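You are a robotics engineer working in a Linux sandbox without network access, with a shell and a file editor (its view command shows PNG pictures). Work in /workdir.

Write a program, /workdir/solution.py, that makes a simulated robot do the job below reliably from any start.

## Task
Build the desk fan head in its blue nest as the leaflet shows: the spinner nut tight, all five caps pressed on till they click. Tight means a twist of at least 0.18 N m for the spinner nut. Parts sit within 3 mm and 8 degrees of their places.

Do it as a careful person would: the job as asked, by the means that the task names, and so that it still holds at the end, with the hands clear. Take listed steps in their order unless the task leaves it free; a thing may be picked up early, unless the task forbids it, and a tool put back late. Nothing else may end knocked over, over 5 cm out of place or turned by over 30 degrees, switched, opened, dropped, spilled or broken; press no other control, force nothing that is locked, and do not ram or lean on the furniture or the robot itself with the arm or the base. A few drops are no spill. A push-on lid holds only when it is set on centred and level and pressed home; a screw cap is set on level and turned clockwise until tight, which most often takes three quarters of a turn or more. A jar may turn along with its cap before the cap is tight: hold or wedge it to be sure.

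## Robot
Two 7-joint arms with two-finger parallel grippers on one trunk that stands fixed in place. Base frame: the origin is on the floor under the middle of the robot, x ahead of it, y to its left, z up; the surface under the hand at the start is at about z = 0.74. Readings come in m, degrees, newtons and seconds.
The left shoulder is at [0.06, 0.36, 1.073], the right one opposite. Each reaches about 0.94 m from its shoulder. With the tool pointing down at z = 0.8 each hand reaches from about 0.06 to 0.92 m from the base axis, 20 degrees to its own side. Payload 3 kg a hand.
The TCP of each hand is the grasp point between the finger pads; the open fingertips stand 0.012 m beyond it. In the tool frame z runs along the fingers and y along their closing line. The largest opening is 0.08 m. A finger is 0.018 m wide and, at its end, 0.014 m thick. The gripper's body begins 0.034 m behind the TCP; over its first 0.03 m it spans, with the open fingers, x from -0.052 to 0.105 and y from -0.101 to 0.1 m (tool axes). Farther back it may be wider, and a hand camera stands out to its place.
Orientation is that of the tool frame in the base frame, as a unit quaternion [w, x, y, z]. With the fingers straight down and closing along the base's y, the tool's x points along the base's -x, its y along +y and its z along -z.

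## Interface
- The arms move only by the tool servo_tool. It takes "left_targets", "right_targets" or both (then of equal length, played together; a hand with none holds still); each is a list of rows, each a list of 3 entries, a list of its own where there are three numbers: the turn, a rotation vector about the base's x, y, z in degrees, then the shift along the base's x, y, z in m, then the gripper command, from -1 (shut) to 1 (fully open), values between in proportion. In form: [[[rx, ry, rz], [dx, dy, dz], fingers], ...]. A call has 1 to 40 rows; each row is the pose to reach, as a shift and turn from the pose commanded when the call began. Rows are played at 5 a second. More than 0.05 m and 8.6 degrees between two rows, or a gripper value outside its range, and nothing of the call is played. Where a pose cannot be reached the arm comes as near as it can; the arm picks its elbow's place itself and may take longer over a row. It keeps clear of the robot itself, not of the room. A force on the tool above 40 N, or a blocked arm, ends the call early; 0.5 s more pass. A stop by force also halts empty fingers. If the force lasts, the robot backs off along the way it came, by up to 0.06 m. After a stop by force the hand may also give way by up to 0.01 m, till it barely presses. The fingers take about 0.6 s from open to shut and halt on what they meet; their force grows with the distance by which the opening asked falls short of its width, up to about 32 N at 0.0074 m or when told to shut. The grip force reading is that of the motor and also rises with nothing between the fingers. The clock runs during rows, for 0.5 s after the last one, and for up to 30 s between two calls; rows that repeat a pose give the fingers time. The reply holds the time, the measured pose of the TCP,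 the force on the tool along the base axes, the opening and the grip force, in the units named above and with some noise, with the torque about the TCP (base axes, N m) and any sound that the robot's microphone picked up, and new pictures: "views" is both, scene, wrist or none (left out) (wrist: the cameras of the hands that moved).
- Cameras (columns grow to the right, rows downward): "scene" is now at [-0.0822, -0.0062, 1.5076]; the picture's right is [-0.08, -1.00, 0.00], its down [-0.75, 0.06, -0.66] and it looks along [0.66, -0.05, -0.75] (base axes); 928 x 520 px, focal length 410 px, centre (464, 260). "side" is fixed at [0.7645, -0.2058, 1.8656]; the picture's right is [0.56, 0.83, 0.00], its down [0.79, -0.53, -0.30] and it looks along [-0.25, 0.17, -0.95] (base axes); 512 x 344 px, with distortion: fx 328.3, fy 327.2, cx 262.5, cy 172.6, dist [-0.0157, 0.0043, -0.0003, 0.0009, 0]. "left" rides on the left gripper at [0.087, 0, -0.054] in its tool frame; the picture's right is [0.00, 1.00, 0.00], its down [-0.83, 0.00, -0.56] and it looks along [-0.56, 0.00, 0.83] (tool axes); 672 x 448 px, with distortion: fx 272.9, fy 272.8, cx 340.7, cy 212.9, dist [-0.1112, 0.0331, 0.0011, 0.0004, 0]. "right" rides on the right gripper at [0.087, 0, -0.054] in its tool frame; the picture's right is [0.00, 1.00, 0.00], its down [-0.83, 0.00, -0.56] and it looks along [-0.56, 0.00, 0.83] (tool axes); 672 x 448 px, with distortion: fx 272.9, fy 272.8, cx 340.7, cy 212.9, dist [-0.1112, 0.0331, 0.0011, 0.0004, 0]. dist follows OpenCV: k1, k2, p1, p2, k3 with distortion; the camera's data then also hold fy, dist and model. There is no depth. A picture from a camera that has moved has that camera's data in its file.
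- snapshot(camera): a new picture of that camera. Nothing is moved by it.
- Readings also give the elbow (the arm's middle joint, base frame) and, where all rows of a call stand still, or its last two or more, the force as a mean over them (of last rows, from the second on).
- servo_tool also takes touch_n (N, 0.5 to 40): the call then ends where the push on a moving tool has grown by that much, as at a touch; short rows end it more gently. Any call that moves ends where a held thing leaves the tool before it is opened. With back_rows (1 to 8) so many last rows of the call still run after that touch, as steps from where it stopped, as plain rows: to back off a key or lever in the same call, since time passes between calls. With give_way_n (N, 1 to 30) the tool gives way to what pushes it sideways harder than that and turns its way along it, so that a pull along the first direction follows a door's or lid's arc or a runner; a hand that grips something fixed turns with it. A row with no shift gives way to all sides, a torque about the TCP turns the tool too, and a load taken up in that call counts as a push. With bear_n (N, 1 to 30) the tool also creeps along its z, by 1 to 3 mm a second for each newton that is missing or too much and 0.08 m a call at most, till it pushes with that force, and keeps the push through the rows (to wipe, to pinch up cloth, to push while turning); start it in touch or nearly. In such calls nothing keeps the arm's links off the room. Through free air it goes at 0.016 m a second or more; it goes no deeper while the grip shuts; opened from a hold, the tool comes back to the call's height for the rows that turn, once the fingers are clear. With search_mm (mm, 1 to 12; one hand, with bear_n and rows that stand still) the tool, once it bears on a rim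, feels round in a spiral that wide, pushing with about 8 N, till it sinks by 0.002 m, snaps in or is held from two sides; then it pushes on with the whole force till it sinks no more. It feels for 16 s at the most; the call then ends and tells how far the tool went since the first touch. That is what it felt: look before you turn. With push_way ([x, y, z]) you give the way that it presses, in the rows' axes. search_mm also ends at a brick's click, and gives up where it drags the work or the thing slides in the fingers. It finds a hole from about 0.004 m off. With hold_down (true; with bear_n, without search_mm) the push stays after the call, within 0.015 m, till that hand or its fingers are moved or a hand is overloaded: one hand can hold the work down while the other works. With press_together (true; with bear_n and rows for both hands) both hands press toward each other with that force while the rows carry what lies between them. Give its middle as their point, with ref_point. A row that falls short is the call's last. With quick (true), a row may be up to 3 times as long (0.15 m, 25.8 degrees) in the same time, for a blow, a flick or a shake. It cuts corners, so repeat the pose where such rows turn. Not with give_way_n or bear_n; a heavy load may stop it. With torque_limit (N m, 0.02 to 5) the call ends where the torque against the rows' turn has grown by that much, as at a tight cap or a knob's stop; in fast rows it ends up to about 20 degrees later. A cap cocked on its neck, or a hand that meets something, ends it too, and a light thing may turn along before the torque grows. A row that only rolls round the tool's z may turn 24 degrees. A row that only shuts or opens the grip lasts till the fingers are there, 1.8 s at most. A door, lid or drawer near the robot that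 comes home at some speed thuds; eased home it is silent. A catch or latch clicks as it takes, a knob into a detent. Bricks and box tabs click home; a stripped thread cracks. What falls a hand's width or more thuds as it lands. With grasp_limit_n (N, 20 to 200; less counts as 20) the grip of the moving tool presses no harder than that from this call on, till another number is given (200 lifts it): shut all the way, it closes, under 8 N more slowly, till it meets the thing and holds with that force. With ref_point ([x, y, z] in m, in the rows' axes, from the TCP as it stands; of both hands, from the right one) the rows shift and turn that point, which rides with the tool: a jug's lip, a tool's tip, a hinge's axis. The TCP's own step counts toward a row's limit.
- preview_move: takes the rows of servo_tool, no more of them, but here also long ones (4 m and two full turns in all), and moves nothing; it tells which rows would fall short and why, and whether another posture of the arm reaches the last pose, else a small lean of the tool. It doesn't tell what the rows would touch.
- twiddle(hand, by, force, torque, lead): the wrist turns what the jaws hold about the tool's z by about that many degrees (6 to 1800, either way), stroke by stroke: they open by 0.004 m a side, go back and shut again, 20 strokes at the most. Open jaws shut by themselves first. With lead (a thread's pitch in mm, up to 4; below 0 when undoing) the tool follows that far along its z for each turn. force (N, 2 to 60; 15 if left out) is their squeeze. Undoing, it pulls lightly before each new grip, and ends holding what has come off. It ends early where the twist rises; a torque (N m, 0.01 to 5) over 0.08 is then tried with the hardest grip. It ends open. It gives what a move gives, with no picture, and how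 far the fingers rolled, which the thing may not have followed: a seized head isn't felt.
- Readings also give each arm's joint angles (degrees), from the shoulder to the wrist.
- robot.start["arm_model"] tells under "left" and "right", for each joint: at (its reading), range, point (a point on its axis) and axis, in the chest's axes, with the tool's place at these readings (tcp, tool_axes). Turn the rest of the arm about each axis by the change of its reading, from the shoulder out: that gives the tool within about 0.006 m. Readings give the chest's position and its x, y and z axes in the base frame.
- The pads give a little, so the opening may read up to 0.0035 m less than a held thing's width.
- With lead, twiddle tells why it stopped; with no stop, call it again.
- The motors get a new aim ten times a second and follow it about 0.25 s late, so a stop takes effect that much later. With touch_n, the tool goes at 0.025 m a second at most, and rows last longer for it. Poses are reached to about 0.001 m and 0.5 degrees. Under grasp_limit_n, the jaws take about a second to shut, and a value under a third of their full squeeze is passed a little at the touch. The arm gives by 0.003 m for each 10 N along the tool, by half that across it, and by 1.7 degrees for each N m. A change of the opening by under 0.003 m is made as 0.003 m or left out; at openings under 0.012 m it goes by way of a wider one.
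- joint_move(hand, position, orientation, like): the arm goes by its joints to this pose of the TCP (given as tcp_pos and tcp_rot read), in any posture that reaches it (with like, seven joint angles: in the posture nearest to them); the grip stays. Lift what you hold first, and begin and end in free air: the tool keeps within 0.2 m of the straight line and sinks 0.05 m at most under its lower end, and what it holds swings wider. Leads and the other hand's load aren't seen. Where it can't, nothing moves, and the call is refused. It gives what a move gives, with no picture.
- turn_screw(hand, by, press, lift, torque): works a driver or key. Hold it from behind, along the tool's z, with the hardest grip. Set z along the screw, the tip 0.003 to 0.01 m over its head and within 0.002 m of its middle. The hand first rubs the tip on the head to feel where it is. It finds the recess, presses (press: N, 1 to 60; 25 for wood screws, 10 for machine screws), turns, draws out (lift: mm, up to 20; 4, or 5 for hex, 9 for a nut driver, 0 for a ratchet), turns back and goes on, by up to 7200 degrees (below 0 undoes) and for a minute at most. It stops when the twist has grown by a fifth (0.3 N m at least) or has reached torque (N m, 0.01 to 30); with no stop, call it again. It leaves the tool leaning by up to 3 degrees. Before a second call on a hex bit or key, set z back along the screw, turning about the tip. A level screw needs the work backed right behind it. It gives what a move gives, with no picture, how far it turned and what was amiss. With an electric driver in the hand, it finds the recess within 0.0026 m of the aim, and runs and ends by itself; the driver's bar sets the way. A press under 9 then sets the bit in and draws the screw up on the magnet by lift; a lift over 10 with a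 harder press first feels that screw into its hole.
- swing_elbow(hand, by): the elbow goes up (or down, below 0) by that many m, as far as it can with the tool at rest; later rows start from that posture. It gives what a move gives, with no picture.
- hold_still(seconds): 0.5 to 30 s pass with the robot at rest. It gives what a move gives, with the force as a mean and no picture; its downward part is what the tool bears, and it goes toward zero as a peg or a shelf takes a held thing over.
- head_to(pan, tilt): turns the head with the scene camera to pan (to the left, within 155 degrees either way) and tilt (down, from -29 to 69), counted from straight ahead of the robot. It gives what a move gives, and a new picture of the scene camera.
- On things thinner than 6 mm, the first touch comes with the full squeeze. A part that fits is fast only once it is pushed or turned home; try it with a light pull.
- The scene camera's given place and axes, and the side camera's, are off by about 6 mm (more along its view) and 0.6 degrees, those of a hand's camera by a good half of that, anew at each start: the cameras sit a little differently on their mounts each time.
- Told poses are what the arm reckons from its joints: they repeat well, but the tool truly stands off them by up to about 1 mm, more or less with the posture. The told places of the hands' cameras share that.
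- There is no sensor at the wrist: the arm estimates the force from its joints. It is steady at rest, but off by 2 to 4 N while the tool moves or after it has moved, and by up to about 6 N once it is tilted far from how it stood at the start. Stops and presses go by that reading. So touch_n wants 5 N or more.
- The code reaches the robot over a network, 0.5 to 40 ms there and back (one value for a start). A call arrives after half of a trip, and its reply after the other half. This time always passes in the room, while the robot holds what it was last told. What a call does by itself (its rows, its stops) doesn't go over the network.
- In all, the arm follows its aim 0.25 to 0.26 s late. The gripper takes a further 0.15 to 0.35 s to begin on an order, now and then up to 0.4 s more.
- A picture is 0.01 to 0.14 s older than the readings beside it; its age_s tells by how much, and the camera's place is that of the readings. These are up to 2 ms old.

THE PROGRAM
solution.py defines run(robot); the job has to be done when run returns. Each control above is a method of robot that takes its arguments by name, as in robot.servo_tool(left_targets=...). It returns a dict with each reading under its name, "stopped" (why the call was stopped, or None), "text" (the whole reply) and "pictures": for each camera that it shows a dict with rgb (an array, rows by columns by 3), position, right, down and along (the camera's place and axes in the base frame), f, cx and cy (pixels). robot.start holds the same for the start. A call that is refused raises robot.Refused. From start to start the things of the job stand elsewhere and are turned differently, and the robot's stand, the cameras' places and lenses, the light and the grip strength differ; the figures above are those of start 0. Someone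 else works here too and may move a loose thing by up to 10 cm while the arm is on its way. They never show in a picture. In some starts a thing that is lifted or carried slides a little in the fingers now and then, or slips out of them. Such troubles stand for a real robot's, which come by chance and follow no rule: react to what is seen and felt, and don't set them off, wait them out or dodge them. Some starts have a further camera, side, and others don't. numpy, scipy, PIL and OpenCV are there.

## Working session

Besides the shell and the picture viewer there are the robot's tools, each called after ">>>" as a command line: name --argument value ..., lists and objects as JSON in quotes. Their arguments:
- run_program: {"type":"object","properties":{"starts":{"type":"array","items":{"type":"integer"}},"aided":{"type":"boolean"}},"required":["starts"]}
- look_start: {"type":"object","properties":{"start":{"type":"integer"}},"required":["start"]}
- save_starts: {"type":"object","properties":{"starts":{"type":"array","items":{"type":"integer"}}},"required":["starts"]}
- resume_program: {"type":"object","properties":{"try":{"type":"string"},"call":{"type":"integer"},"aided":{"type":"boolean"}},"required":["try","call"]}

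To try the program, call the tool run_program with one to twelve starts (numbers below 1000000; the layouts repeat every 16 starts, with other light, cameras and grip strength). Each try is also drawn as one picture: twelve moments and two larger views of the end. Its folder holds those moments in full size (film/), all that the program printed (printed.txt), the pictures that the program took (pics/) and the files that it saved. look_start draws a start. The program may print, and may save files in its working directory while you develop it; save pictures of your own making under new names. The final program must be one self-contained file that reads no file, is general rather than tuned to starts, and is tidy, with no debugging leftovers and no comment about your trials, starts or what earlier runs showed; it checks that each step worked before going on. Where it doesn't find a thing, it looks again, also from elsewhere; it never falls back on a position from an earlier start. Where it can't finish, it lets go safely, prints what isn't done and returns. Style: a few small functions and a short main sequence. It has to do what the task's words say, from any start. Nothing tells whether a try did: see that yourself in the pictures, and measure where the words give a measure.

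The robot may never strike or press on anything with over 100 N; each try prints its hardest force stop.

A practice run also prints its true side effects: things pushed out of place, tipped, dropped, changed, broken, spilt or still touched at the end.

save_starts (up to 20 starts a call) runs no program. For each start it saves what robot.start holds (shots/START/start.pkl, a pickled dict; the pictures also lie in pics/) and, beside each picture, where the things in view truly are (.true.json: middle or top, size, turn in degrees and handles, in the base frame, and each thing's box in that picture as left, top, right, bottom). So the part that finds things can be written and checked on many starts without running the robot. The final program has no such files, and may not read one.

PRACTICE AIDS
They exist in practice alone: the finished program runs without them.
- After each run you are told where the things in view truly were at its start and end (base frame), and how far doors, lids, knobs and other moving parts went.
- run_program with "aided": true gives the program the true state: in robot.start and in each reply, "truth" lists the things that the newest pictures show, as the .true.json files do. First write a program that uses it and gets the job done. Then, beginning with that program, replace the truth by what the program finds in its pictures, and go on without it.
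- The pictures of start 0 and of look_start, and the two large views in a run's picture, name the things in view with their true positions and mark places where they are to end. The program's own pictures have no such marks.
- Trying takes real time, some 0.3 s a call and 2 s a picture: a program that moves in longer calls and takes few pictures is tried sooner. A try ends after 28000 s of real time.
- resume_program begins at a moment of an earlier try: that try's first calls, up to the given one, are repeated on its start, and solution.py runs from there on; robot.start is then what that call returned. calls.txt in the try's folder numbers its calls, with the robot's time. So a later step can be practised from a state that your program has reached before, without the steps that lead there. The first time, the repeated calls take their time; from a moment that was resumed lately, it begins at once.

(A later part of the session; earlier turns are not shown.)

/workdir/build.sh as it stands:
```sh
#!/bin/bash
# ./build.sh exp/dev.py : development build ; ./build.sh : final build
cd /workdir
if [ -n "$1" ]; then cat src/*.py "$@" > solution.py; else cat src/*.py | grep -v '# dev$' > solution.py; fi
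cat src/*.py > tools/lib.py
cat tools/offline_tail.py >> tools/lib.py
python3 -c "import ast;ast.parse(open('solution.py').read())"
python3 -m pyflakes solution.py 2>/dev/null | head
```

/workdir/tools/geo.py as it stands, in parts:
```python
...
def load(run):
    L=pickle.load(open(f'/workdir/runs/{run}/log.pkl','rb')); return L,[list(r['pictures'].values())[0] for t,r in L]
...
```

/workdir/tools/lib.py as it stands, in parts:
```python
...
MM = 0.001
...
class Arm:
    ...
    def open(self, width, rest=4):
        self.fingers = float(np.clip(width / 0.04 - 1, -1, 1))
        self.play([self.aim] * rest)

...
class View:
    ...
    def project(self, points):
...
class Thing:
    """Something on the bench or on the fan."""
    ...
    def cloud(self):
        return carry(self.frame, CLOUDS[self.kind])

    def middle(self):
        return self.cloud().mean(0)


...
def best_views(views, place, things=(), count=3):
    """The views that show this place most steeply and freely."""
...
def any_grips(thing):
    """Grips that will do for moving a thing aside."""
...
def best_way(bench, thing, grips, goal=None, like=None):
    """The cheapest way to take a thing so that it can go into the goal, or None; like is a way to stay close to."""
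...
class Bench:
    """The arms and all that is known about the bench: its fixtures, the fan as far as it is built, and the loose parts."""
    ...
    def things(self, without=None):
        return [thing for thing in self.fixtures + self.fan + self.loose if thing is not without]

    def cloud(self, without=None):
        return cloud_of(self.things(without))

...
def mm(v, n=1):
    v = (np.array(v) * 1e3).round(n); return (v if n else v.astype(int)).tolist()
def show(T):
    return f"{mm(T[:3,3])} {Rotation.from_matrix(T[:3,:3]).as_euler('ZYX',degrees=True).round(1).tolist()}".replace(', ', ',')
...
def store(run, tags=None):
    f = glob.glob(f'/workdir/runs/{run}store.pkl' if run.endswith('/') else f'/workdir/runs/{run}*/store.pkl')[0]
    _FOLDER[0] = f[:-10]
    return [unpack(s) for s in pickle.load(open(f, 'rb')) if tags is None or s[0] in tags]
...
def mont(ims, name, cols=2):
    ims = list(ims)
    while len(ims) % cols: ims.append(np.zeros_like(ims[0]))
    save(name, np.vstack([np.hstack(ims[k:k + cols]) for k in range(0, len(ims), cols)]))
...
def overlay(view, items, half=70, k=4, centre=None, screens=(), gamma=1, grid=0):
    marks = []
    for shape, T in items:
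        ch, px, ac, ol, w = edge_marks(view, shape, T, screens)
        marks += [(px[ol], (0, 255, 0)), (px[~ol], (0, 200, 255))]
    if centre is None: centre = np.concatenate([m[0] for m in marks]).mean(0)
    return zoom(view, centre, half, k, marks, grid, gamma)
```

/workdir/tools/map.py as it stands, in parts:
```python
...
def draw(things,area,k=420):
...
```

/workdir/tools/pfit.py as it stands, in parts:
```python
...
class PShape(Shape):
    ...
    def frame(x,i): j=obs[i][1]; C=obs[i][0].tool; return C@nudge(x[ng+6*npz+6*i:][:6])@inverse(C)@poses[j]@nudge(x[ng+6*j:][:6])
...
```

```bash
cd /workdir; cat tools/lg.sh; tools/lg.sh 032 all | grep -B6 '^T' | grep -v '^--' | grep 'load\|^T\|true' | sed 's/load blade .* w/w/; s/^\(T ([^)]*)\).*FAIL/\1 FAIL/; s/^\(T ([^)]*)\) .*\].*/\1/' | paste -sd' ' | sed 's/\(T ([^)]*)\( FAIL\)\?\)/\1\n/g' | sed 's/  */ /g' | cut -c1-150 | sort -t'T' -k2
```

```text
#!/bin/bash
# compact log of a run: lg.sh RUN [all]
f=$(ls -d /workdir/runs/$1*/ | head -1)log.txt
if [ -n "$2" ]; then sed -E 's/  #/#/; s/ +$//; s/, /,/g; s/the force on the tool changed by as much as was asked.*/TOUCH/' $f | grep -v '^   cand'; else grep -v '^  #' $f | grep -v '^   cand' | sed 's/, /,/g'; fi
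 stops so far: 7,the hardest at 60 N
 w 11.5 tcp [3.5,0.1,11.9] [-179.2,12.6,-178.9] true [-1.1,-0.3,0.2] tilt 19 18 T (15,0,5,1.5)
 w 11.5 tcp [4.0,0.2,11.9] [-179.5,13.0,-179.3] true [-1.2,-0.7,0.9] tilt 19 19 T (15,0,5,1.5)
 w 11.5 tcp [6.7,0.1,11.2] [-179.5,12.0,-178.8] true [0.3,-0.4,0.3] tilt 18 18 T (15,0,5,1.5)
T (15,0,5,1.5)
 T (15,0,5,1.5) FAIL
 T (15,0,5,1.5) FAIL
 stopped in row 1 (left hand): the force on the tool passed i w 11.5 tcp [3.5,0.2,12.4] [-179.2,12.4,-178.7] true [-1.5,-0.1,0.8] tilt 22 22 T (20,0,5
 stops so far: 7,the hardest at 60 N w 11.5 tcp [2.5,0.3,13.8] [-179.2,14.0,-178.6] true [-1.9,0.3,0.6] tilt 23 23 T (20,0,5,1.5)
 w 11.3 tcp [1.9,0.3,16.5] [-179.5,12.7,-178.4] true [-1.6,0.0,0.3] tilt 22 22 T (20,0,5,1.5)
 w 11.3 tcp [4.0,0.2,17.7] [-179.8,9.1,-179.4] true [-1.4,0.4,1.2] tilt 21 21 T (20,0,5,1.5)
 w 11.5 tcp [2.6,0.3,14.9] [-179.5,14.5,-178.7] true [-1.9,0.8,1.1] tilt 23 23 T (20,0,5,1.5)
 w 11.5 tcp [3.8,0.2,11.7] [-180.0,12.4,-179.0] true [-1.6,-0.1,1.2] tilt 22 22 T (20,0,5,1.5)
 w 11.0 tcp [1.7,0.2,17.1] [-179.8,13.0,-179.3] true [-1.5,0.2,0.7] tilt 23 23 T (20,0,5,3)
 w 11.3 tcp [4.5,0.2,15.0] [-179.8,10.4,-178.3] true [-0.2,0.5,0.3] tilt 20 20 T (20,0,5,3)
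 w 12.0 tcp [3.6,0.9,20.7] [179.8,8.9,179.9] true [-1.3,0.3,1.7] tilt 32 22 T (20,0,5,3)
 w 12.4 tcp [4.5,0.4,18.2] [-179.9,11.0,180.0] true [0.6,-0.4,-0.2] tilt 34 23 T (20,0,5,3)
 w 12.6 tcp [6.7,0.4,19.1] [179.8,13.1,180.0] true [3.1,-0.8,-0.1] tilt 38 24 T (20,0,5,3)
 T (20,0,5,3) FAIL
 w 11.0 tcp [10.2,0.4,21.7] [-179.6,0.3,179.8] true [3.0,0.0,0.8] tilt 28 23 T (20,12,5,1.5)
 w 11.0 tcp [5.4,1.5,20.5] [179.7,4.9,-179.9] true [-0.2,1.2,0.4] tilt 28 26 T (20,12,5,1.5)
 w 11.3 tcp [5.1,0.3,20.0] [-179.7,2.7,179.9] true [-0.8,0.0,0.9] tilt 27 24 T (20,12,5,1.5)
 w 11.7 tcp [13.8,0.0,20.7] [-180.0,-1.1,-179.8] true [7.0,-1.0,-1.1] tilt 34 22 T (20,12,5,1.5)
 w 12.4 tcp [14.4,0.9,19.7] [179.9,2.5,179.9] true [7.9,0.3,-0.7] tilt 41 25 T (20,12,5,1.5)
 T (20,12,5,1.5) FAIL
 w 11.7 tcp [2.1,1.7,18.2] [179.9,21.2,180.0] true [0.0,1.3,3.8] tilt 35 33 T (25,0,5,1.5)
 w 11.7 tcp [4.6,0.9,20.3] [-180.0,11.9,-180.0] true [0.9,0.3,0.1] tilt 38 28 T (25,0,5,1.5)
 w 12.0 tcp [5.2,0.0,18.1] [179.5,12.6,-179.9] true [1.4,-0.6,1.0] tilt 36 28 T (25,0,5,1.5)
 w 12.0 tcp [5.6,0.6,19.8] [179.8,10.4,179.9] true [1.0,0.0,0.1] tilt 38 27 T (25,0,5,1.5)
 w 12.2 tcp [5.4,0.7,19.8] [179.8,12.3,180.0] true [1.4,-0.4,0.2] tilt 40 28 T (25,0,5,1.5)
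 w 12.4 tcp [6.0,0.6,19.6] [180.0,12.9,-179.8] true [2.3,-0.3,0.7] tilt 42 28 T (25,0,5,1.5)
 stops so far: 6,the hardest at 60 N w 11.3 tcp [3.3,0.5,18.9] [-179.4,3.5,-178.9] true [-1.0,0.5,0.7] tilt 27 28 T (25,12,5,1.5)
 w 11.0 tcp [4.7,0.2,20.1] [-179.5,3.0,-179.7] true [-0.4,0.2,1.1] tilt 29 29 T (25,12,5,1.5)
 w 11.0 tcp [5.0,1.6,20.6] [179.6,4.5,179.7] true [-0.9,1.4,1.2] tilt 32 30 T (25,12,5,1.5)
 w 11.3 tcp [3.5,0.4,19.4] [-179.3,4.7,-178.8] true [-1.4,0.3,1.5] tilt 28 29 T (25,12,5,1.5)
 w 11.3 tcp [4.6,0.3,20.3] [-179.3,5.1,-179.1] true [-0.5,0.1,0.7] tilt 29 29 T (25,12,5,1.5)
 w 11.3 tcp [5.0,0.4,19.8] [-179.3,4.3,-178.8] true [-0.9,0.1,1.4] tilt 28 29 T (25,12,5,1.5)
```

```bash
cd /workdir; cat tools/s2.py; python3 tools/s2.py 031 | cut -c1-170; ls exp; cat exp/f2.py
```

```text
import re,glob,numpy as np,sys
for f in sorted(glob.glob(f'runs/{sys.argv[1]}_*/log.txt')):
    L=open(f).read().split('\n')
    for i,l in enumerate(L):
        if l.startswith('TAKE blade') and 'lambda' in l:
            see=true=None
            for j in range(i+1,min(i+60,len(L))):
                if L[j].startswith('  see'): see=L[j].split(); true=L[j+1].split()[1] if 'true' in L[j+1] else ''
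                if L[j].startswith('FAILED'): break
                if L[j].startswith('  shut'):
                    p=re.search(r'p(\[.*?\]) F(\[.*?\])',L[j-1]); nx=L[j+1].split('tcp')[-1] if 'load' in L[j+1] else 'FAIL '+L[j-1][-90:]
                    print(f[9:16],l.split()[2][0],'yaw',round(((eval(l.split()[-1])[0]-eval(see[-1])[0])%360)/180)%2,'z',eval(see[-2])[2],see[-1],true,'tcpz',eval(p.group(1))[2],'w',L[j].split()[1],nx); break
start17 l yaw 1 z 749.6 [-158.8,16.8,-44.1] [-1.6, tcpz 754.2 w 12.2  [6.7,0.1,1.3] [-179.7,7.8,-179.4]
start17 l yaw 1 z 749.7 [177.9,16.9,-44.5] [-1.0, tcpz 754.2 w 12.1  [6.8,-0.1,0.6] [-179.8,11.7,-179.0]
start17 r yaw 1 z 748.9 [-65.8,17.1,-44.7] [-0.2, tcpz 754.3 w 12.1  [6.4,0.0,1.2] [179.2,12.6,179.5]
start17 r yaw 1 z 749.5 [31.8,17.5,-44.2] [-0.4, tcpz 754.4 w 22.0 FAIL at 40 N (the readings are from after the stop); the commanded pose is now the measured one
start17 r yaw 1 z 750.5 [33.3,17.7,-44.6] [0.1, tcpz 755.0 w 12.1  [9.4,0.2,3.7] [-177.6,0.1,-178.3]
start17 l yaw 1 z 748.8 [-166.0,16.4,-44.0] [-2.3, tcpz 754.4 w 12.1  [7.1,0.1,1.2] [178.7,14.6,178.8]
start17 l yaw 1 z 748.6 [-90.7,16.6,-44.5] [-1.9, tcpz 754.1 w 12.1  [5.9,0.1,1.1] [-179.3,12.2,179.7]
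start18 r yaw 1 z 749.8 [179.8,16.8,-44.3] [-0.8, tcpz 754.7 w 12.3  [6.2,0.1,2.2] [-179.4,9.5,-178.9]
start18 l yaw 1 z 750.0 [-101.5,17.0,-43.8] [-1.0, tcpz 754.9 w 12.3  [8.0,0.0,-0.2] [-179.7,17.6,180.0]
start18 l yaw 1 z 750.2 [71.1,17.3,-44.0] [-0.1, tcpz 753.8 w 8.8 FAIL   #341 ser l t588 p[643.0, 149.3, 753.8] F[0.3, -0.5, 1.4] w8.8  
start18 l yaw 1 z 750.0 [-90.8,16.9,-44.0] [-1.1, tcpz 754.3 w 11.9  [7.5,-0.0,0.0] [-179.7,11.0,-179.5]
start18 l yaw 1 z 750.3 [-149.2,17.1,-43.9] [-1.0, tcpz 754.9 w 12.3  [9.3,0.0,2.1] [178.8,15.1,179.0]
start18 r yaw 1 z 749.8 [39.6,17.2,-44.3] [-0.5, tcpz 755.0 w 11.9  [7.1,-0.1,-0.9] [-179.7,20.9,179.4]
start18 r yaw 1 z 750.1 [-91.2,17.0,-44.4] [-1.1, tcpz 753.6 w 12.3  [3.6,0.0,-0.9] [179.9,12.9,180.0]
start20 l yaw 1 z 749.7 [-59.2,16.7,-44.2] [-1.2, tcpz 754.1 w 12.2  [-0.2,0.1,3.5] [-179.9,-9.7,-179.8]
start20 l yaw 1 z 749.7 [-117.6,16.8,-44.1] [-1.0, tcpz 754.6 w 12.0  [8.1,-0.2,0.4] [179.5,18.2,179.5]
start20 l yaw 1 z 749.5 [-43.6,16.9,-44.0] [-0.9, tcpz 754.3 w 0.6 FAIL   #326 ser l t557 p[468.9, 464.1, 754.3] F[-2.0, -0.5, 0.7] w0.6  
start20 l yaw 1 z 749.7 [45.1,17.0,-44.1] [-0.6, tcpz 754.8 w 8.6 FAIL   #399 ser l t698 p[506.1, 413.9, 754.8] F[-1.5, -0.4, 0.4] w8.6  
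start20 l yaw 1 z 749.6 [49.5,17.0,-44.1] [-0.8, tcpz 754.1 w 12.0  [7.2,0.2,2.9] [-178.3,6.9,-178.1]
start20 l yaw 1 z 750.0 [-117.4,16.7,-43.8] [-1.1, tcpz 754.5 w 12.2  [1.0,0.3,3.6] [-179.3,-4.1,-178.0]
start20 l yaw 1 z 749.8 [-123.6,16.7,-44.0] [-0.8, tcpz 753.8 w 12.2  [5.7,0.2,2.2] [-179.1,8.0,-178.3]
start21 l yaw 1 z 750.0 [-96.0,17.3,-44.4] [-0.1, tcpz 754.2 w 12.0  [5.0,-0.1,1.2] [-179.1,9.4,-178.2]
start21 l yaw 1 z 749.9 [-55.9,17.4,-44.2] [-0.8, tcpz 754.4 w 12.0  [5.3,0.2,-0.1] [-180.0,13.3,-179.6]
start21 r yaw 1 z 749.7 [99.1,17.0,-44.7] [-0.8, tcpz 754.4 w 12.0  [6.2,0.2,3.8] [-178.9,9.3,-179.7]
start21 l yaw 1 z 749.9 [-83.3,17.3,-44.1] [-0.9, tcpz 754.7 w 12.0  [5.6,0.2,3.8] [-177.7,7.9,-178.7]
start22 l yaw 1 z 750.1 [116.7,17.2,-44.1] [-0.4, tcpz 753.9 w 12.1  [5.9,-0.0,0.7] [-179.7,11.6,-178.9]
start22 l yaw 1 z 750.0 [-83.0,17.2,-44.2] [-0.1, tcpz 755.0 w 12.1  [6.1,0.2,4.6] [-178.8,5.1,-179.3]
start22 l yaw 1 z 749.6 [-79.9,17.1,-44.4] [0.0, tcpz 754.4 w 12.1  [6.7,0.0,4.1] [179.8,5.0,179.7]
start22 l yaw 1 z 750.0 [111.4,17.2,-44.1] [-0.4, tcpz 754.7 w 12.1  [3.7,0.2,4.2] [-179.0,-3.4,-178.7]
start23 l yaw 1 z 750.0 [-129.6,17.0,-43.9] [-1.1, tcpz 754.3 w 0.0 FAIL   #166 ser l t295 p[577.9, 113.9, 754.3] F[-0.8, 1.4, -0.1] w0.0  
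start23 l yaw 1 z 750.2 [51.1,17.1,-44.0] [-1.0, tcpz 754.6 w 12.0  [8.0,0.3,3.6] [179.5,10.0,179.8]
start23 r yaw 1 z 750.2 [-134.2,17.0,-44.2] [-0.3, tcpz 754.5 w 12.2  [4.9,-0.3,1.4] [-178.8,8.3,-178.9]
start23 r yaw 1 z 750.3 [77.1,17.2,-44.4] [-0.9, tcpz 754.8 w 9.2 FAIL   #397 ser r t684 p[522.1, -476.9, 754.8] F[0.1, 0.3, -0.4] w9.2  
start23 r yaw 1 z 750.8 [86.3,17.3,-43.8] [-0.0, tcpz 754.7 w 12.0  [5.4,-0.1,0.6] [-179.6,13.2,-179.8]
start23 r yaw 1 z 750.0 [-90.7,17.0,-44.6] [-0.4, tcpz 754.6 w 12.0  [6.1,-0.2,1.1] [179.9,9.4,-178.5]
start23 l yaw 1 z 750.1 [-90.1,17.1,-44.2] [-1.3, tcpz 754.4 w 12.0  [3.3,-0.1,-3.8] [-179.1,20.6,179.6]
start23 r yaw 1 z 750.4 [104.1,17.2,-44.1] [-0.0, tcpz 754.4 w 0.0 FAIL   #692 ser r t1186 p[617.5, -588.9, 754.4] F[0.3, 3.1, 0.0] w0.0  
start23 r yaw 1 z 750.0 [89.8,16.8,-43.9] [-0.2, tcpz 754.1 w 12.0  [-0.1,-0.0,-2.0] [180.0,13.1,-179.4]
start23 l yaw 1 z 749.7 [91.1,16.8,-44.0] [-0.4, tcpz 754.5 w 12.0  [6.1,0.2,3.6] [179.0,-10.3,179.6]
start24 l yaw 1 z 749.7 [-147.2,17.2,-44.2] [0.2, tcpz 753.8 w 12.0  [6.0,-0.0,1.9] [180.0,9.5,-179.2]
start24 l yaw 1 z 749.5 [-6.4,16.8,-44.0] [-0.3, tcpz 754.3 w 12.2  [4.7,0.1,-1.5] [-179.7,11.1,-179.4]
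start24 l yaw 1 z 748.9 [-15.1,16.6,-44.3] [-0.7, tcpz 754.2 w 12.2  [9.0,0.5,3.0] [-179.7,9.4,180.0]
start24 l yaw 1 z 750.1 [-53.9,17.2,-44.3] [-0.2, tcpz 754.4 w 12.2  [-2.3,-0.0,0.9] [180.0,10.0,-179.8]
start24 r yaw 1 z 750.6 [148.9,17.7,-44.2] [-0.1, tcpz 754.8 w 12.0  [-9.2,-0.2,4.0] [179.7,0.3,179.6]
start24 r yaw 1 z 749.9 [-87.2,17.3,-44.4] [-0.5, tcpz 754.2 w 12.2  [6.3,-0.2,1.3] [-178.3,8.1,-178.6]
calib.py
common.py
dev.py
devlib.py
e1.py
e10.py
e11.py
e2.py
e3.py
e4.py
e5.py
e6.py
e7.py
e8.py
e9.py
f1.py
f2.py
f3.py
def experiment(robot):
    global LYING
    b = restore(robot, '029_start3', 516, 3)
    t = min((t for t in b.loose if t.kind == 'blade'), key=lambda t: face_up(t.frame))
    std, over = LYING, turn('y', 5) @ turn('x', 136)
    for trial in range(12):
        try:
            LYING = std
            if face_up(t.frame) > 0.9:
                # stand it up, then tip it over backwards by hand
                w = best_way(b, t, upending_grips(t, b.cloud(without=t)))
                if w and trial % 2:
                    take(b, w, lambda l: upending_grips(l, b.cloud(without=l)), None); put_down(b, w.arm); t = b.loose[-1]; continue
                LYING = over
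            log('TRIAL', trial, 'back' if LYING is over else 'forth')
            move(b, best_way(b, t, any_grips(t))); t = b.loose[-1]
        except Failed as e:
            log('FAILED', e); LYING = std
            for arm in b.arms:
                if arm.load: put_down(b, arm)
                elif arm.fingers == -1: arm.open(arm.width + 10 * MM)
            survey(b); t = min((t for t in b.loose if t.kind == 'blade'), key=lambda t: np.linalg.norm(t.frame[:2, 3] - (.58, .2)))
```

```bash
cd /workdir; tools/lg.sh 031_start20 | grep -n 'TAKE\|FAILED\|survey\|PUT\|lies' | cut -c1-420 | head -60; cat tools/v.py; cat tools/map.py
```

```text
3:survey [('nest',[604,-70,740]),('leaflet',[828,39,740]),('rack',[465,188,740]),('back',[604,-70,740]),('ring',[672,192,740]),('guard',[812,-360,738]),('disc',[418,-198,741]),('hub',[592,-527,739]),('nut',[451,-335,739]),('spacer',[595,56,741]),('centre cap',[592,-398,739]),('stud cap',[670,-194,739]),('stud cap',[490,-155,741]),('stud cap',[521,-207,739]),('stud cap',[527,-246,739]),('blade',[517,327,746]),('blade'
5:TAKE blade left 1.5 any_grips None [606.6,69.1,757.7] [82.9,12.0,180.0]
10:PUT blade [759.7,354.3,759.1] [60.0,0.0,180.0]
13:  lies [739.9,365.1,750.2] [-59.2,17.1,-44.3] let go at [740.7,368.4,751.2] [-58.4,10.3,-52.8] 0.98 1.0
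15:TAKE spacer right 1.0 setting_grips back [596.8,56.1,754.6] [-90.0,-8.0,-180.0]
28:TAKE hub right 0.6 setting_grips back [591.8,-527.2,754.4] [-22.2,0.0,180.0]
41:TAKE blade left 0.3 <lambda> rack [745.2,360.2,754.2] [120.8,0.0,180.0]
60:TAKE blade right 1.0 root_grips hub [458.0,64.7,778.6] [-180.0,-1.7,178.6]
74:TAKE blade left 0.3 <lambda> rack [657.5,374.3,754.2] [62.5,0.0,-180.0]
93:TAKE blade right 0.8 root_grips hub [458.4,65.0,779.2] [179.9,-1.7,179.3]
107:TAKE blade left 0.8 <lambda> rack [465.4,463.2,754.2] [136.1,0.0,-180.0]
111:FAILED the fingers did not get hold of the blade
112:survey [('nest',[604,-70,740]),('leaflet',[828,35,740]),('rack',[465,188,740]),('back',[605,-70,739]),('spacer',[605,-70,798]),('hub',[605,-71,806]),('blade',[589,-62,818]),('blade',[622,-80,818]),('ring',[672,192,740]),('guard',[812,-360,738]),('disc',[417,-198,741]),('nut',[451,-335,740]),('centre cap',[593,-398,740]),('stud cap',[670,-194,740]),('stud cap',[521,-207,739]),('stud cap',[490,-155,740]),('stud cap
114:TAKE blade left 0.3 any_grips None [506.7,429.9,756.6] [155.6,-42.0,180.0]
118:PUT blade [544.6,461.1,798.1] [36.6,47.7,-171.1]
121:  lies [501.7,406.0,750.6] [45.3,16.8,-43.3] let go at [542.7,461.9,796.9] [-175.9,77.0,-66.7] 0.48 1.0
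123:TAKE blade left 0.7 <lambda> rack [505.2,412.4,754.2] [-134.7,0.0,-180.0]
127:FAILED the fingers did not get hold of the blade
128:survey [('nest',[604,-70,740]),('leaflet',[828,39,740]),('rack',[465,188,741]),('back',[605,-70,739]),('spacer',[605,-70,798]),('hub',[605,-71,806]),('blade',[589,-62,818]),('blade',[622,-80,818]),('ring',[672,192,740]),('guard',[812,-360,738]),('disc',[417,-198,741]),('nut',[451,-335,740]),('centre cap',[593,-398,739]),('stud cap',[670,-194,739]),('stud cap',[490,-155,741]),('stud cap',[521,-207,739]),('stud cap
130:TAKE blade left 1.7 <lambda> rack [503.0,411.8,754.2] [-130.6,0.0,-180.0]
149:TAKE blade right 2.5 root_grips hub [458.5,65.3,778.6] [179.8,-1.8,179.0]
163:TAKE blade left 1.5 any_grips None [520.1,303.4,753.6] [-176.8,0.0,180.0]
167:PUT blade [597.8,351.8,757.8] [180.0,6.0,180.0]
170:  lies [597.3,375.0,749.8] [-117.6,17.0,-44.8] let go at [601.4,375.5,749.2] [-120.0,-1.2,-65.9] 0.88 1.0
172:TAKE blade left 0.3 <lambda> rack [595.8,367.8,754.2] [62.4,0.0,180.0]
190:TAKE blade left 1.6 root_grips hub [458.7,65.1,779.1] [179.9,-1.8,179.4]
204:TAKE blade left 1.7 any_grips None [463.3,-92.1,755.2] [175.4,12.0,180.0]
209:PUT blade [594.7,352.1,763.9] [150.0,0.0,180.0]
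212:  lies [604.9,374.2,749.9] [-123.9,17.0,-44.5] let go at [603.7,374.7,758.7] [-123.5,16.7,-56.9] 0.98 1.0
214:TAKE blade left 0.3 <lambda> rack [602.7,367.2,754.2] [56.1,0.0,180.0]
232:TAKE blade right 2.1 root_grips hub [458.1,65.5,778.6] [-180.0,-1.6,-179.6]
245:FAILED no blade can be taken
246:survey [('nest',[604,-70,740]),('leaflet',[828,39,740]),('rack',[465,188,739]),('back',[605,-70,739]),('spacer',[605,-70,798]),('hub',[604,-70,806]),('blade',[588,-61,818]),('blade',[621,-79,818]),('blade',[588,-80,818]),('blade',[621,-60,818]),('blade',[604,-51,818]),('ring',[672,192,740]),('guard',[812,-360,738]),('disc',[418,-198,741]),('nut',[451,-335,740]),('centre cap',[593,-398,740]),('stud cap',[670,-194,
247:FAILED no blade can be taken
248:survey [('nest',[604,-70,740]),('leaflet',[828,39,740]),('rack',[465,188,740]),('back',[605,-70,739]),('spacer',[605,-70,798]),('hub',[604,-70,806]),('blade',[588,-61,818]),('blade',[621,-79,818]),('blade',[588,-80,818]),('blade',[621,-60,818]),('blade',[604,-51,818]),('ring',[671,192,740]),('guard',[812,-360,738]),('disc',[417,-199,740]),('nut',[451,-335,739]),('centre cap',[593,-398,739]),('stud cap',[670,-194,
249:FAILED no blade can be taken
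250:survey [('nest',[604,-70,740]),('leaflet',[828,43,740]),('rack',[465,188,739]),('back',[605,-70,739]),('spacer',[605,-70,798]),('hub',[604,-70,806]),('blade',[588,-61,818]),('blade',[621,-79,818]),('blade',[588,-80,818]),('blade',[621,-60,818]),('blade',[604,-51,818]),('ring',[672,192,740]),('guard',[812,-360,738]),('disc',[418,-198,741]),('nut',[451,-335,739]),('centre cap',[593,-398,739]),('stud cap',[670,-194,
251:FAILED no blade can be taken
252:survey [('nest',[604,-70,740]),('leaflet',[828,39,740]),('rack',[465,188,740]),('back',[605,-70,739]),('spacer',[605,-70,798]),('hub',[604,-70,806]),('blade',[588,-61,818]),('blade',[621,-79,818]),('blade',[588,-80,818]),('blade',[621,-60,818]),('blade',[604,-51,818]),('ring',[672,192,740]),('guard',[812,-360,738]),('disc',[418,-198,739]),('nut',[451,-335,740]),('centre cap',[593,-398,740]),('stud cap',[521,-207,
253:FAILED no blade can be taken
254:survey [('nest',[604,-70,740]),('leaflet',[828,39,740]),('rack',[465,189,739]),('back',[605,-70,739]),('spacer',[605,-70,798]),('hub',[604,-70,806]),('blade',[588,-61,818]),('blade',[621,-79,818]),('blade',[588,-80,818]),('blade',[621,-60,818]),('blade',[604,-51,818]),('ring',[672,192,740]),('guard',[812,-360,738]),('disc',[418,-198,741]),('nut',[451,-335,739]),('centre cap',[593,-398,739]),('stud cap',[670,-194,
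255:FAILED no blade can be taken
256:survey [('nest',[604,-70,740]),('leaflet',[828,39,740]),('rack',[465,189,739]),('back',[605,-70,739]),('spacer',[605,-70,798]),('hub',[604,-70,806]),('blade',[588,-61,818]),('blade',[621,-79,818]),('blade',[588,-80,818]),('blade',[621,-60,818]),('blade',[604,-51,818]),('ring',[671,192,740]),('guard',[812,-360,739]),('disc',[418,-198,740]),('nut',[451,-335,740]),('centre cap',[593,-398,740]),('stud cap',[670,-194,
257:FAILED no blade can be taken
258:survey [('nest',[604,-70,740]),('leaflet',[828,39,740]),('rack',[465,188,740]),('back',[605,-70,739]),('spacer',[605,-70,798]),('hub',[604,-70,806]),('blade',[588,-61,818]),('blade',[621,-79,818]),('blade',[588,-80,818]),('blade',[621,-60,818]),('blade',[604,-51,818]),('ring',[672,192,740]),('guard',[812,-360,738]),('disc',[417,-198,741]),('nut',[451,-335,739]),('centre cap',[593,-398,739]),('stud cap',[670,-194,
259:FAILED no blade can be taken
260:survey [('nest',[604,-70,740]),('leaflet',[828,39,740]),('rack',[465,188,740]),('back',[605,-70,739]),('spacer',[605,-70,798]),('hub',[604,-70,806]),('blade',[588,-61,818]),('blade',[621,-79,818]),('blade',[588,-80,818]),('blade',[621,-60,818]),('blade',[604,-51,818]),('ring',[672,191,740]),('guard',[812,-360,739]),('disc',[417,-198,739]),('nut',[451,-335,740]),('centre cap',[593,-398,740]),('stud cap',[490,-155,
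261:FAILED no blade can be taken
262:survey [('nest',[604,-70,740]),('leaflet',[828,39,740]),('rack',[465,188,740]),('back',[605,-70,739]),('spacer',[605,-70,798]),('hub',[604,-70,806]),('blade',[588,-61,818]),('blade',[621,-79,818]),('blade',[588,-80,818]),('blade',[621,-60,818]),('blade',[604,-51,818]),('ring',[672,192,740]),('guard',[812,-360,738]),('disc',[418,-197,740]),('nut',[451,-335,739]),('centre cap',[593,-398,740]),('stud cap',[670,-194,
263:FAILED no blade can be taken
from lib import *
import sys
# v.py RUN TAG [kind] [i0] [n] : overlays of kept fits
run,tag=sys.argv[1:3]; kind=sys.argv[3] if len(sys.argv)>3 else ''; i0=int(sys.argv[4]) if len(sys.argv)>4 else 0; n=int(sys.argv[5]) if len(sys.argv)>5 else 6
S=[e for e in store(run,tag.split(',')) if kind in e[1]]; print(len(S),[e[2][-1].call for e in S])
S=[e for e in S if e[2][-1].call>=i0][:n]; ims=[]
for t,k,vs,F in S:
    for v in vs:
        big=k in('back','ring','guard','rack'); c=np.clip(v.project(carry(F,CLOUDS[k].mean(0))),[100,80],[572,368]) if not big else np.array([336,224])
        im=overlay(v,[(SHAPES[k],F)],(336,252) if big else (96,72),400/672 if big else 400/192,c,v.screens)[:300,:400]; im=cv2.resize(im,(400,300)); cv2.putText(im,f'{t} {v.call}',(5,15),0,.5,(255,0,255)); ims.append(im)
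mont(ims,'a.png',3)
from lib import *
import sys
COL={'back':(60,60,200),'rack':(200,200,170),'leaflet':(230,230,230),'ring':(230,220,0),'guard':(30,30,30),'disc':(255,120,0),'hub':(70,70,70),'nut':(0,0,0),'spacer':(255,255,255),'centre cap':(255,240,0),'stud cap':(255,0,0),'blade':(255,150,40)}
def world(s):
    th,area=pickle.load(open(f'/workdir/tmp/world{s}.pkl','rb')); return [Thing(*t) for t in th],area
def draw(things,area,k=420):
    im=np.full((int(.72*k),int(1.3*k),3),100,np.uint8); c=things[0].frame[:2,3]
    P=lambda p:np.c_[(c[1]+.65-p[...,1].ravel())*k,(c[0]+.4-p[...,0].ravel())*k].astype(int)
    a=P(np.array(area).T); cv2.rectangle(im,tuple(a[0].tolist()),tuple(a[1].tolist()),(150,150,150),-1)
    for t in things:
        for p in P(t.cloud()): cv2.circle(im,tuple(p.tolist()),1,COL[t.kind],-1)
        if t.kind=='blade':
            e=Rotation.from_matrix(t.frame[:3,:3]).as_euler('ZYX',degrees=True)
            col=(0,160,0) if tilt(t.frame)<10 else (0,0,255) if abs(e[1]-16.6)<6 and abs(e[2]+44.3)<6 else (255,0,255)
            cv2.circle(im,tuple(P(t.frame[:3,3])[0].tolist()),2,col,-1)
    for sg in (1,-1):
        for r in (.8,):
            cv2.circle(im,tuple(P(np.array([.06,.36*sg]))[0].tolist()),int(r*k),(0,255,255) if sg>0 else (0,255,0),1)
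    return im
if __name__=='__main__':
    ims=[]
    for s in range(16):
        im=draw(*world(s)); cv2.putText(im,str(s),(5,20),0,.6,(255,255,255)); ims.append(im)
    mont(ims,'a.png',3)
```

```bash
cd /workdir; cat tools/offline_tail.py; cat > tools/stuck.py <<'E'
from lib import *
import sys
run=sys.argv[1]; x,y=float(sys.argv[2])*MM,float(sys.argv[3])*MM
S=store(run,['survey']); ims=[]
for e in (S[0],S[-1]):
    vs=best_views(e[1],np.array([x,y,.75]))
    for v in vs[:3]:
        c=v.project(np.array([x,y,.75])); ims.append(cv2.resize(overlay(v,[],(80,60),2.5,np.clip(c,[80,60],[592,388]),())[:300,:400],(400,300)))
mont(ims,'a.png',3)
E
cd tools; python3 stuck.py 031_start20 463 129
```

```text
import pickle, glob, time
np.set_printoptions(suppress=True, linewidth=200)
def log(*a): print(*a)
def keep(*a): pass
def mm(v, n=1):
    v = (np.array(v) * 1e3).round(n); return (v if n else v.astype(int)).tolist()
def show(T):
    return f"{mm(T[:3,3])} {Rotation.from_matrix(T[:3,:3]).as_euler('ZYX',degrees=True).round(1).tolist()}".replace(', ', ',')
class LazyView(View):
    def __getattr__(self, name):
        if name != 'rgb': raise AttributeError(name)
        self.rgb = cv2.imread(shot_files(self.folder)[self.call])[..., ::-1].astype(np.float32) * np.float32(self.gains); return self.rgb
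_FOLDER = [None]
import functools, re
@functools.cache
def shot_files(folder):
    calls = [int(m) for m in re.findall(r'^  #(\d+) (?:\w+ [lr] |\w+ REF)', open(folder + '/log.txt').read(), re.M)]
    total = re.findall(r'calls (\d+) t', open(folder + '/log.txt').read())
    shots = sorted(set(range(1, (int(total[-1]) if total else max(calls)) + 1)) - set(calls))
    files = sorted((f for f in glob.glob(folder + '/pics/*.png') if '/000_' not in f), key=lambda f: int(f.split('/')[-1].split('_')[0]))
    return dict(zip(shots[::-1], files[::-1]))
def finger_screen(v): return finger_shape(v.width), v.tool
def unpack(t):
    if isinstance(t, dict) and t.get('_view') == 2:
        v = LazyView.__new__(LazyView); v.__dict__.update(t); v.folder = _FOLDER[0]; v.screens = [finger_screen(v)]; return v
    if isinstance(t, dict) and '_view' in t:
        v = View.__new__(View); v.__dict__.update(t); v.rgb = t['rgb'].astype(np.float32); v.centre = np.where(np.abs(v.centre - [340.7, 212.9]) < 0.01, v.centre - 0.5, v.centre); v.screens = [finger_screen(v)]; return v
    if isinstance(t, (list, tuple)): return [unpack(x) for x in t]
    return t
def store(run, tags=None):
    f = glob.glob(f'/workdir/runs/{run}store.pkl' if run.endswith('/') else f'/workdir/runs/{run}*/store.pkl')[0]
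    _FOLDER[0] = f[:-10]
    return [unpack(s) for s in pickle.load(open(f, 'rb')) if tags is None or s[0] in tags]
def save(name, im): cv2.imwrite('/workdir/tmp/' + name, np.ascontiguousarray(np.clip(im, 0, 255).astype(np.uint8)[..., ::-1]))
def mont(ims, name, cols=2):
    ims = list(ims)
    while len(ims) % cols: ims.append(np.zeros_like(ims[0]))
    save(name, np.vstack([np.hstack(ims[k:k + cols]) for k in range(0, len(ims), cols)]))
def zoom(view, centre, half, k, marks=(), grid=0, gamma=1):
    hx, hy = (half, half) if np.isscalar(half) else half
    x0, y0 = int(centre[0] - hx), int(centre[1] - hy)
    M = np.array([[k, 0, -k * x0 + (k - 1) / 2], [0, k, -k * y0 + (k - 1) / 2]], float)
    im = np.clip(cv2.warpAffine(view.rgb, M, (int(2 * hx * k), int(2 * hy * k)), flags=cv2.INTER_CUBIC), 0, 255)
    im = (255 * (im / 255) ** gamma).astype(np.uint8)
    for uv, col in marks:
        for p in np.reshape(uv, (-1, 2)) @ M[:, :2].T + M[:, 2]:
            if np.all(np.abs(p) < 1e4): cv2.circle(im, (int(p[0] * 16), int(p[1] * 16)), 12, col, -1, cv2.LINE_AA, 4)
    if grid:
        for x in range(-(-x0 // grid) * grid, int(x0 + 2 * hx), grid):
            X = int((x - x0 + .5) * k); cv2.line(im, (X, 0), (X, 8), (255, 0, 255)); cv2.putText(im, str(x), (X - 10, 20), 0, .35, (255, 0, 255))
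        for y in range(-(-y0 // grid) * grid, int(y0 + 2 * hy), grid):
            Y = int((y - y0 + .5) * k); cv2.line(im, (0, Y), (8, Y), (255, 0, 255)); cv2.putText(im, str(y), (10, Y + 4), 0, .35, (255, 0, 255))
    return im
class FakeRobot:
    def __init__(self, s): self.start = pickle.load(open(f'/workdir/shots/{s}/start.pkl', 'rb'))
def overlay(view, items, half=70, k=4, centre=None, screens=(), gamma=1, grid=0):
    marks = []
    for shape, T in items:
        ch, px, ac, ol, w = edge_marks(view, shape, T, screens)
        marks += [(px[ol], (0, 255, 0)), (px[~ol], (0, 200, 255))]
    if centre is None: centre = np.concatenate([m[0] for m in marks]).mean(0)
    return zoom(view, centre, half, k, marks, grid, gamma)
```

View /workdir/tmp/a.png

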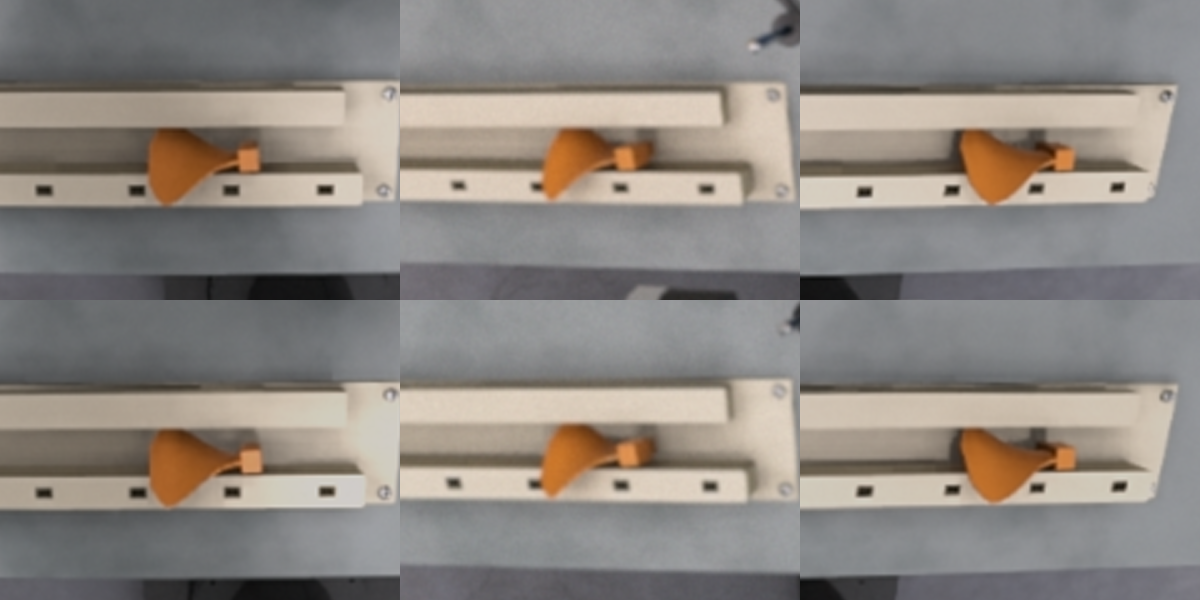

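```bash
cd /workdir; cat >> tools/offline_tail.py <<'E'
class StoredRobot:
    def __init__(self, run):
        self.start = [e[1] for e in pickle.load(open(glob.glob(f'/workdir/runs/{run}*/store.pkl')[0], 'rb')) if e[0] == 'start'][0]
def bench_at(run, call=10 ** 6):
    S = pickle.load(open(glob.glob(f'/workdir/runs/{run}*/store.pkl')[0], 'rb'))
    _, n, fix, fan, loose, area, cams = [e for e in S if e[0] == 'state' and e[1] <= call][-1]
    b = Bench(StoredRobot(run)); b.area = area
    b.fixtures, b.fan, b.loose = ([Thing(*t) for t in x] for x in (fix, fan, loose))
    for a, (m, g) in zip(b.arms, cams): a.mount, a.gains = m, g
    return b
E
./build.sh exp/dev.py; cd tools; cat > w1.py <<'E'
from lib import *
from map import draw
ims=[]
for run in ('031_start21','031_start28','031_start18'):
    b=bench_at(run) if run!='031_start18' else bench_at(run,0+300)
    ims.append(draw(b.things(),b.area,600))
b=bench_at('031_start21')
for t in b.loose:
    if t.kind=='blade':
        w=best_way(b,t,any_grips(t)); print(show(t.frame), w and (w.cost,w.arm.side))
        tr=copy.copy(b); tr.loose=[]
        w=best_way(tr,t,any_grips(t)); print('  alone', w and (w.cost,w.arm.side,show(w.frame@w.grip.tool)))
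        tr.fan=[]
        w=best_way(tr,t,any_grips(t)); print('  no fan', w and (w.cost,w.arm.side,show(w.frame@w.grip.tool)))
        print([(o.kind,mm(cKDTree(t.cloud()).query(o.cloud())[0].min(),0)) for o in b.things(without=t) if np.linalg.norm(o.middle()-t.middle())<.25])
mont(ims,'a.png',2)
E
python3 w1.py; cd ..; tools/lg.sh 031_start28 | grep -n 'TAKE\|FAILED\|PUT\|lies' | head -8 | cut -c1-200;  tools/lg.sh 031_start18 | grep -n 'TAKE\|FAILED\|PUT\|lies' | grep -B3 -A3 'no blade' | cut -c1-200
```

```text
5:TAKE back right 0.0 any_grips None [754.2,-69.8,840.0] [119.9,-0.0,-180.0]
9:FAILED there is no free spot for the back
10:FAILED there is no free spot for the back
11:FAILED there is no free spot for the back
12:FAILED there is no free spot for the back
13:FAILED there is no free spot for the back
14:FAILED there is no free spot for the back
15:FAILED there is no free spot for the back
158:  lies [699.3,254.8,749.8] [-149.6,16.5,-44.6] let go at [702.8,253.3,750.0] [-150.0,-0.5,-67.9] 0.88 1.0
160:TAKE blade left 0.3 <lambda> rack [694.3,249.5,754.2] [30.4,0.0,180.0]
179:TAKE blade right 2.5 root_grips hub [558.3,215.6,778.7] [179.8,-1.5,-178.5]
191:FAILED no blade can be taken
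194:TAKE blade left 5.6 any_grips None [717.9,168.7,756.3] [109.1,-24.0,180.0]
200:PUT blade [713.3,229.5,808.1] [129.0,40.9,-129.0]
203:  lies [623.4,239.6,753.5] [8.8,2.8,132.1] let go at [714.8,229.8,809.3] [140.8,45.5,-120.1] 0.37 -0.94Traceback (most recent call last):
  File "/workdir/tools/w1.py", line 6, in <module>
    ims.append(draw(b.things(),b.area,600))
               ~~~~^^^^^^^^^^^^^^^^^^^^^^^
  File "/workdir/tools/map.py", line 11, in draw
    for p in P(t.cloud()): cv2.circle(im,tuple(p.tolist()),1,COL[t.kind],-1)
                                                             ~~~^^^^^^^^
KeyError: 'nest'
```

View /workdir/tmp/a.png

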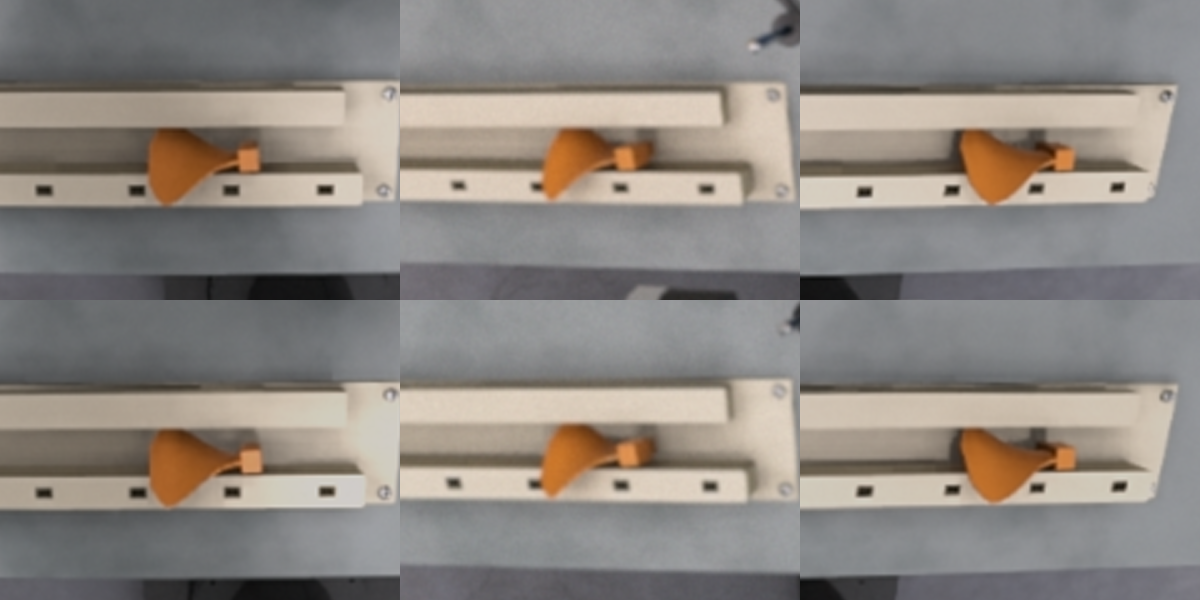

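```bash
cd /workdir/tools; sed -i "s/^COL={/COL={'nest':(0,0,255),/" map.py; python3 w1.py
```

```text
[811.1,11.4,750.2] [12.0,16.9,-44.5] None
  alone (np.float64(5.965043027902306), 'left', '[832.7,24.0,756.6] [-78.0,-42.0,180.0]')
  no fan (np.float64(1.5735523630436197), 'right', '[809.5,13.3,757.5] [-168.0,24.0,-180.0]')
[('nest', 69), ('back', 77), ('spacer', 132), ('hub', 123), ('blade', 143), ('blade', 146), ('blade', 95), ('blade', 159), ('ring', 61), ('blade', 175)]
[598.4,115.5,761.4] [-0.3,2.1,-1.4] (np.float64(2.515197733435304), 'left')
  alone (np.float64(2.515197733435304), 'left', '[622.7,115.6,776.8] [89.7,0.0,180.0]')
  no fan (np.float64(2.515197733435304), 'left', '[622.7,115.6,776.8] [89.7,0.0,180.0]')
[('rack', 0), ('blade', 194), ('blade', 193), ('ring', 67), ('blade', 175)]
```

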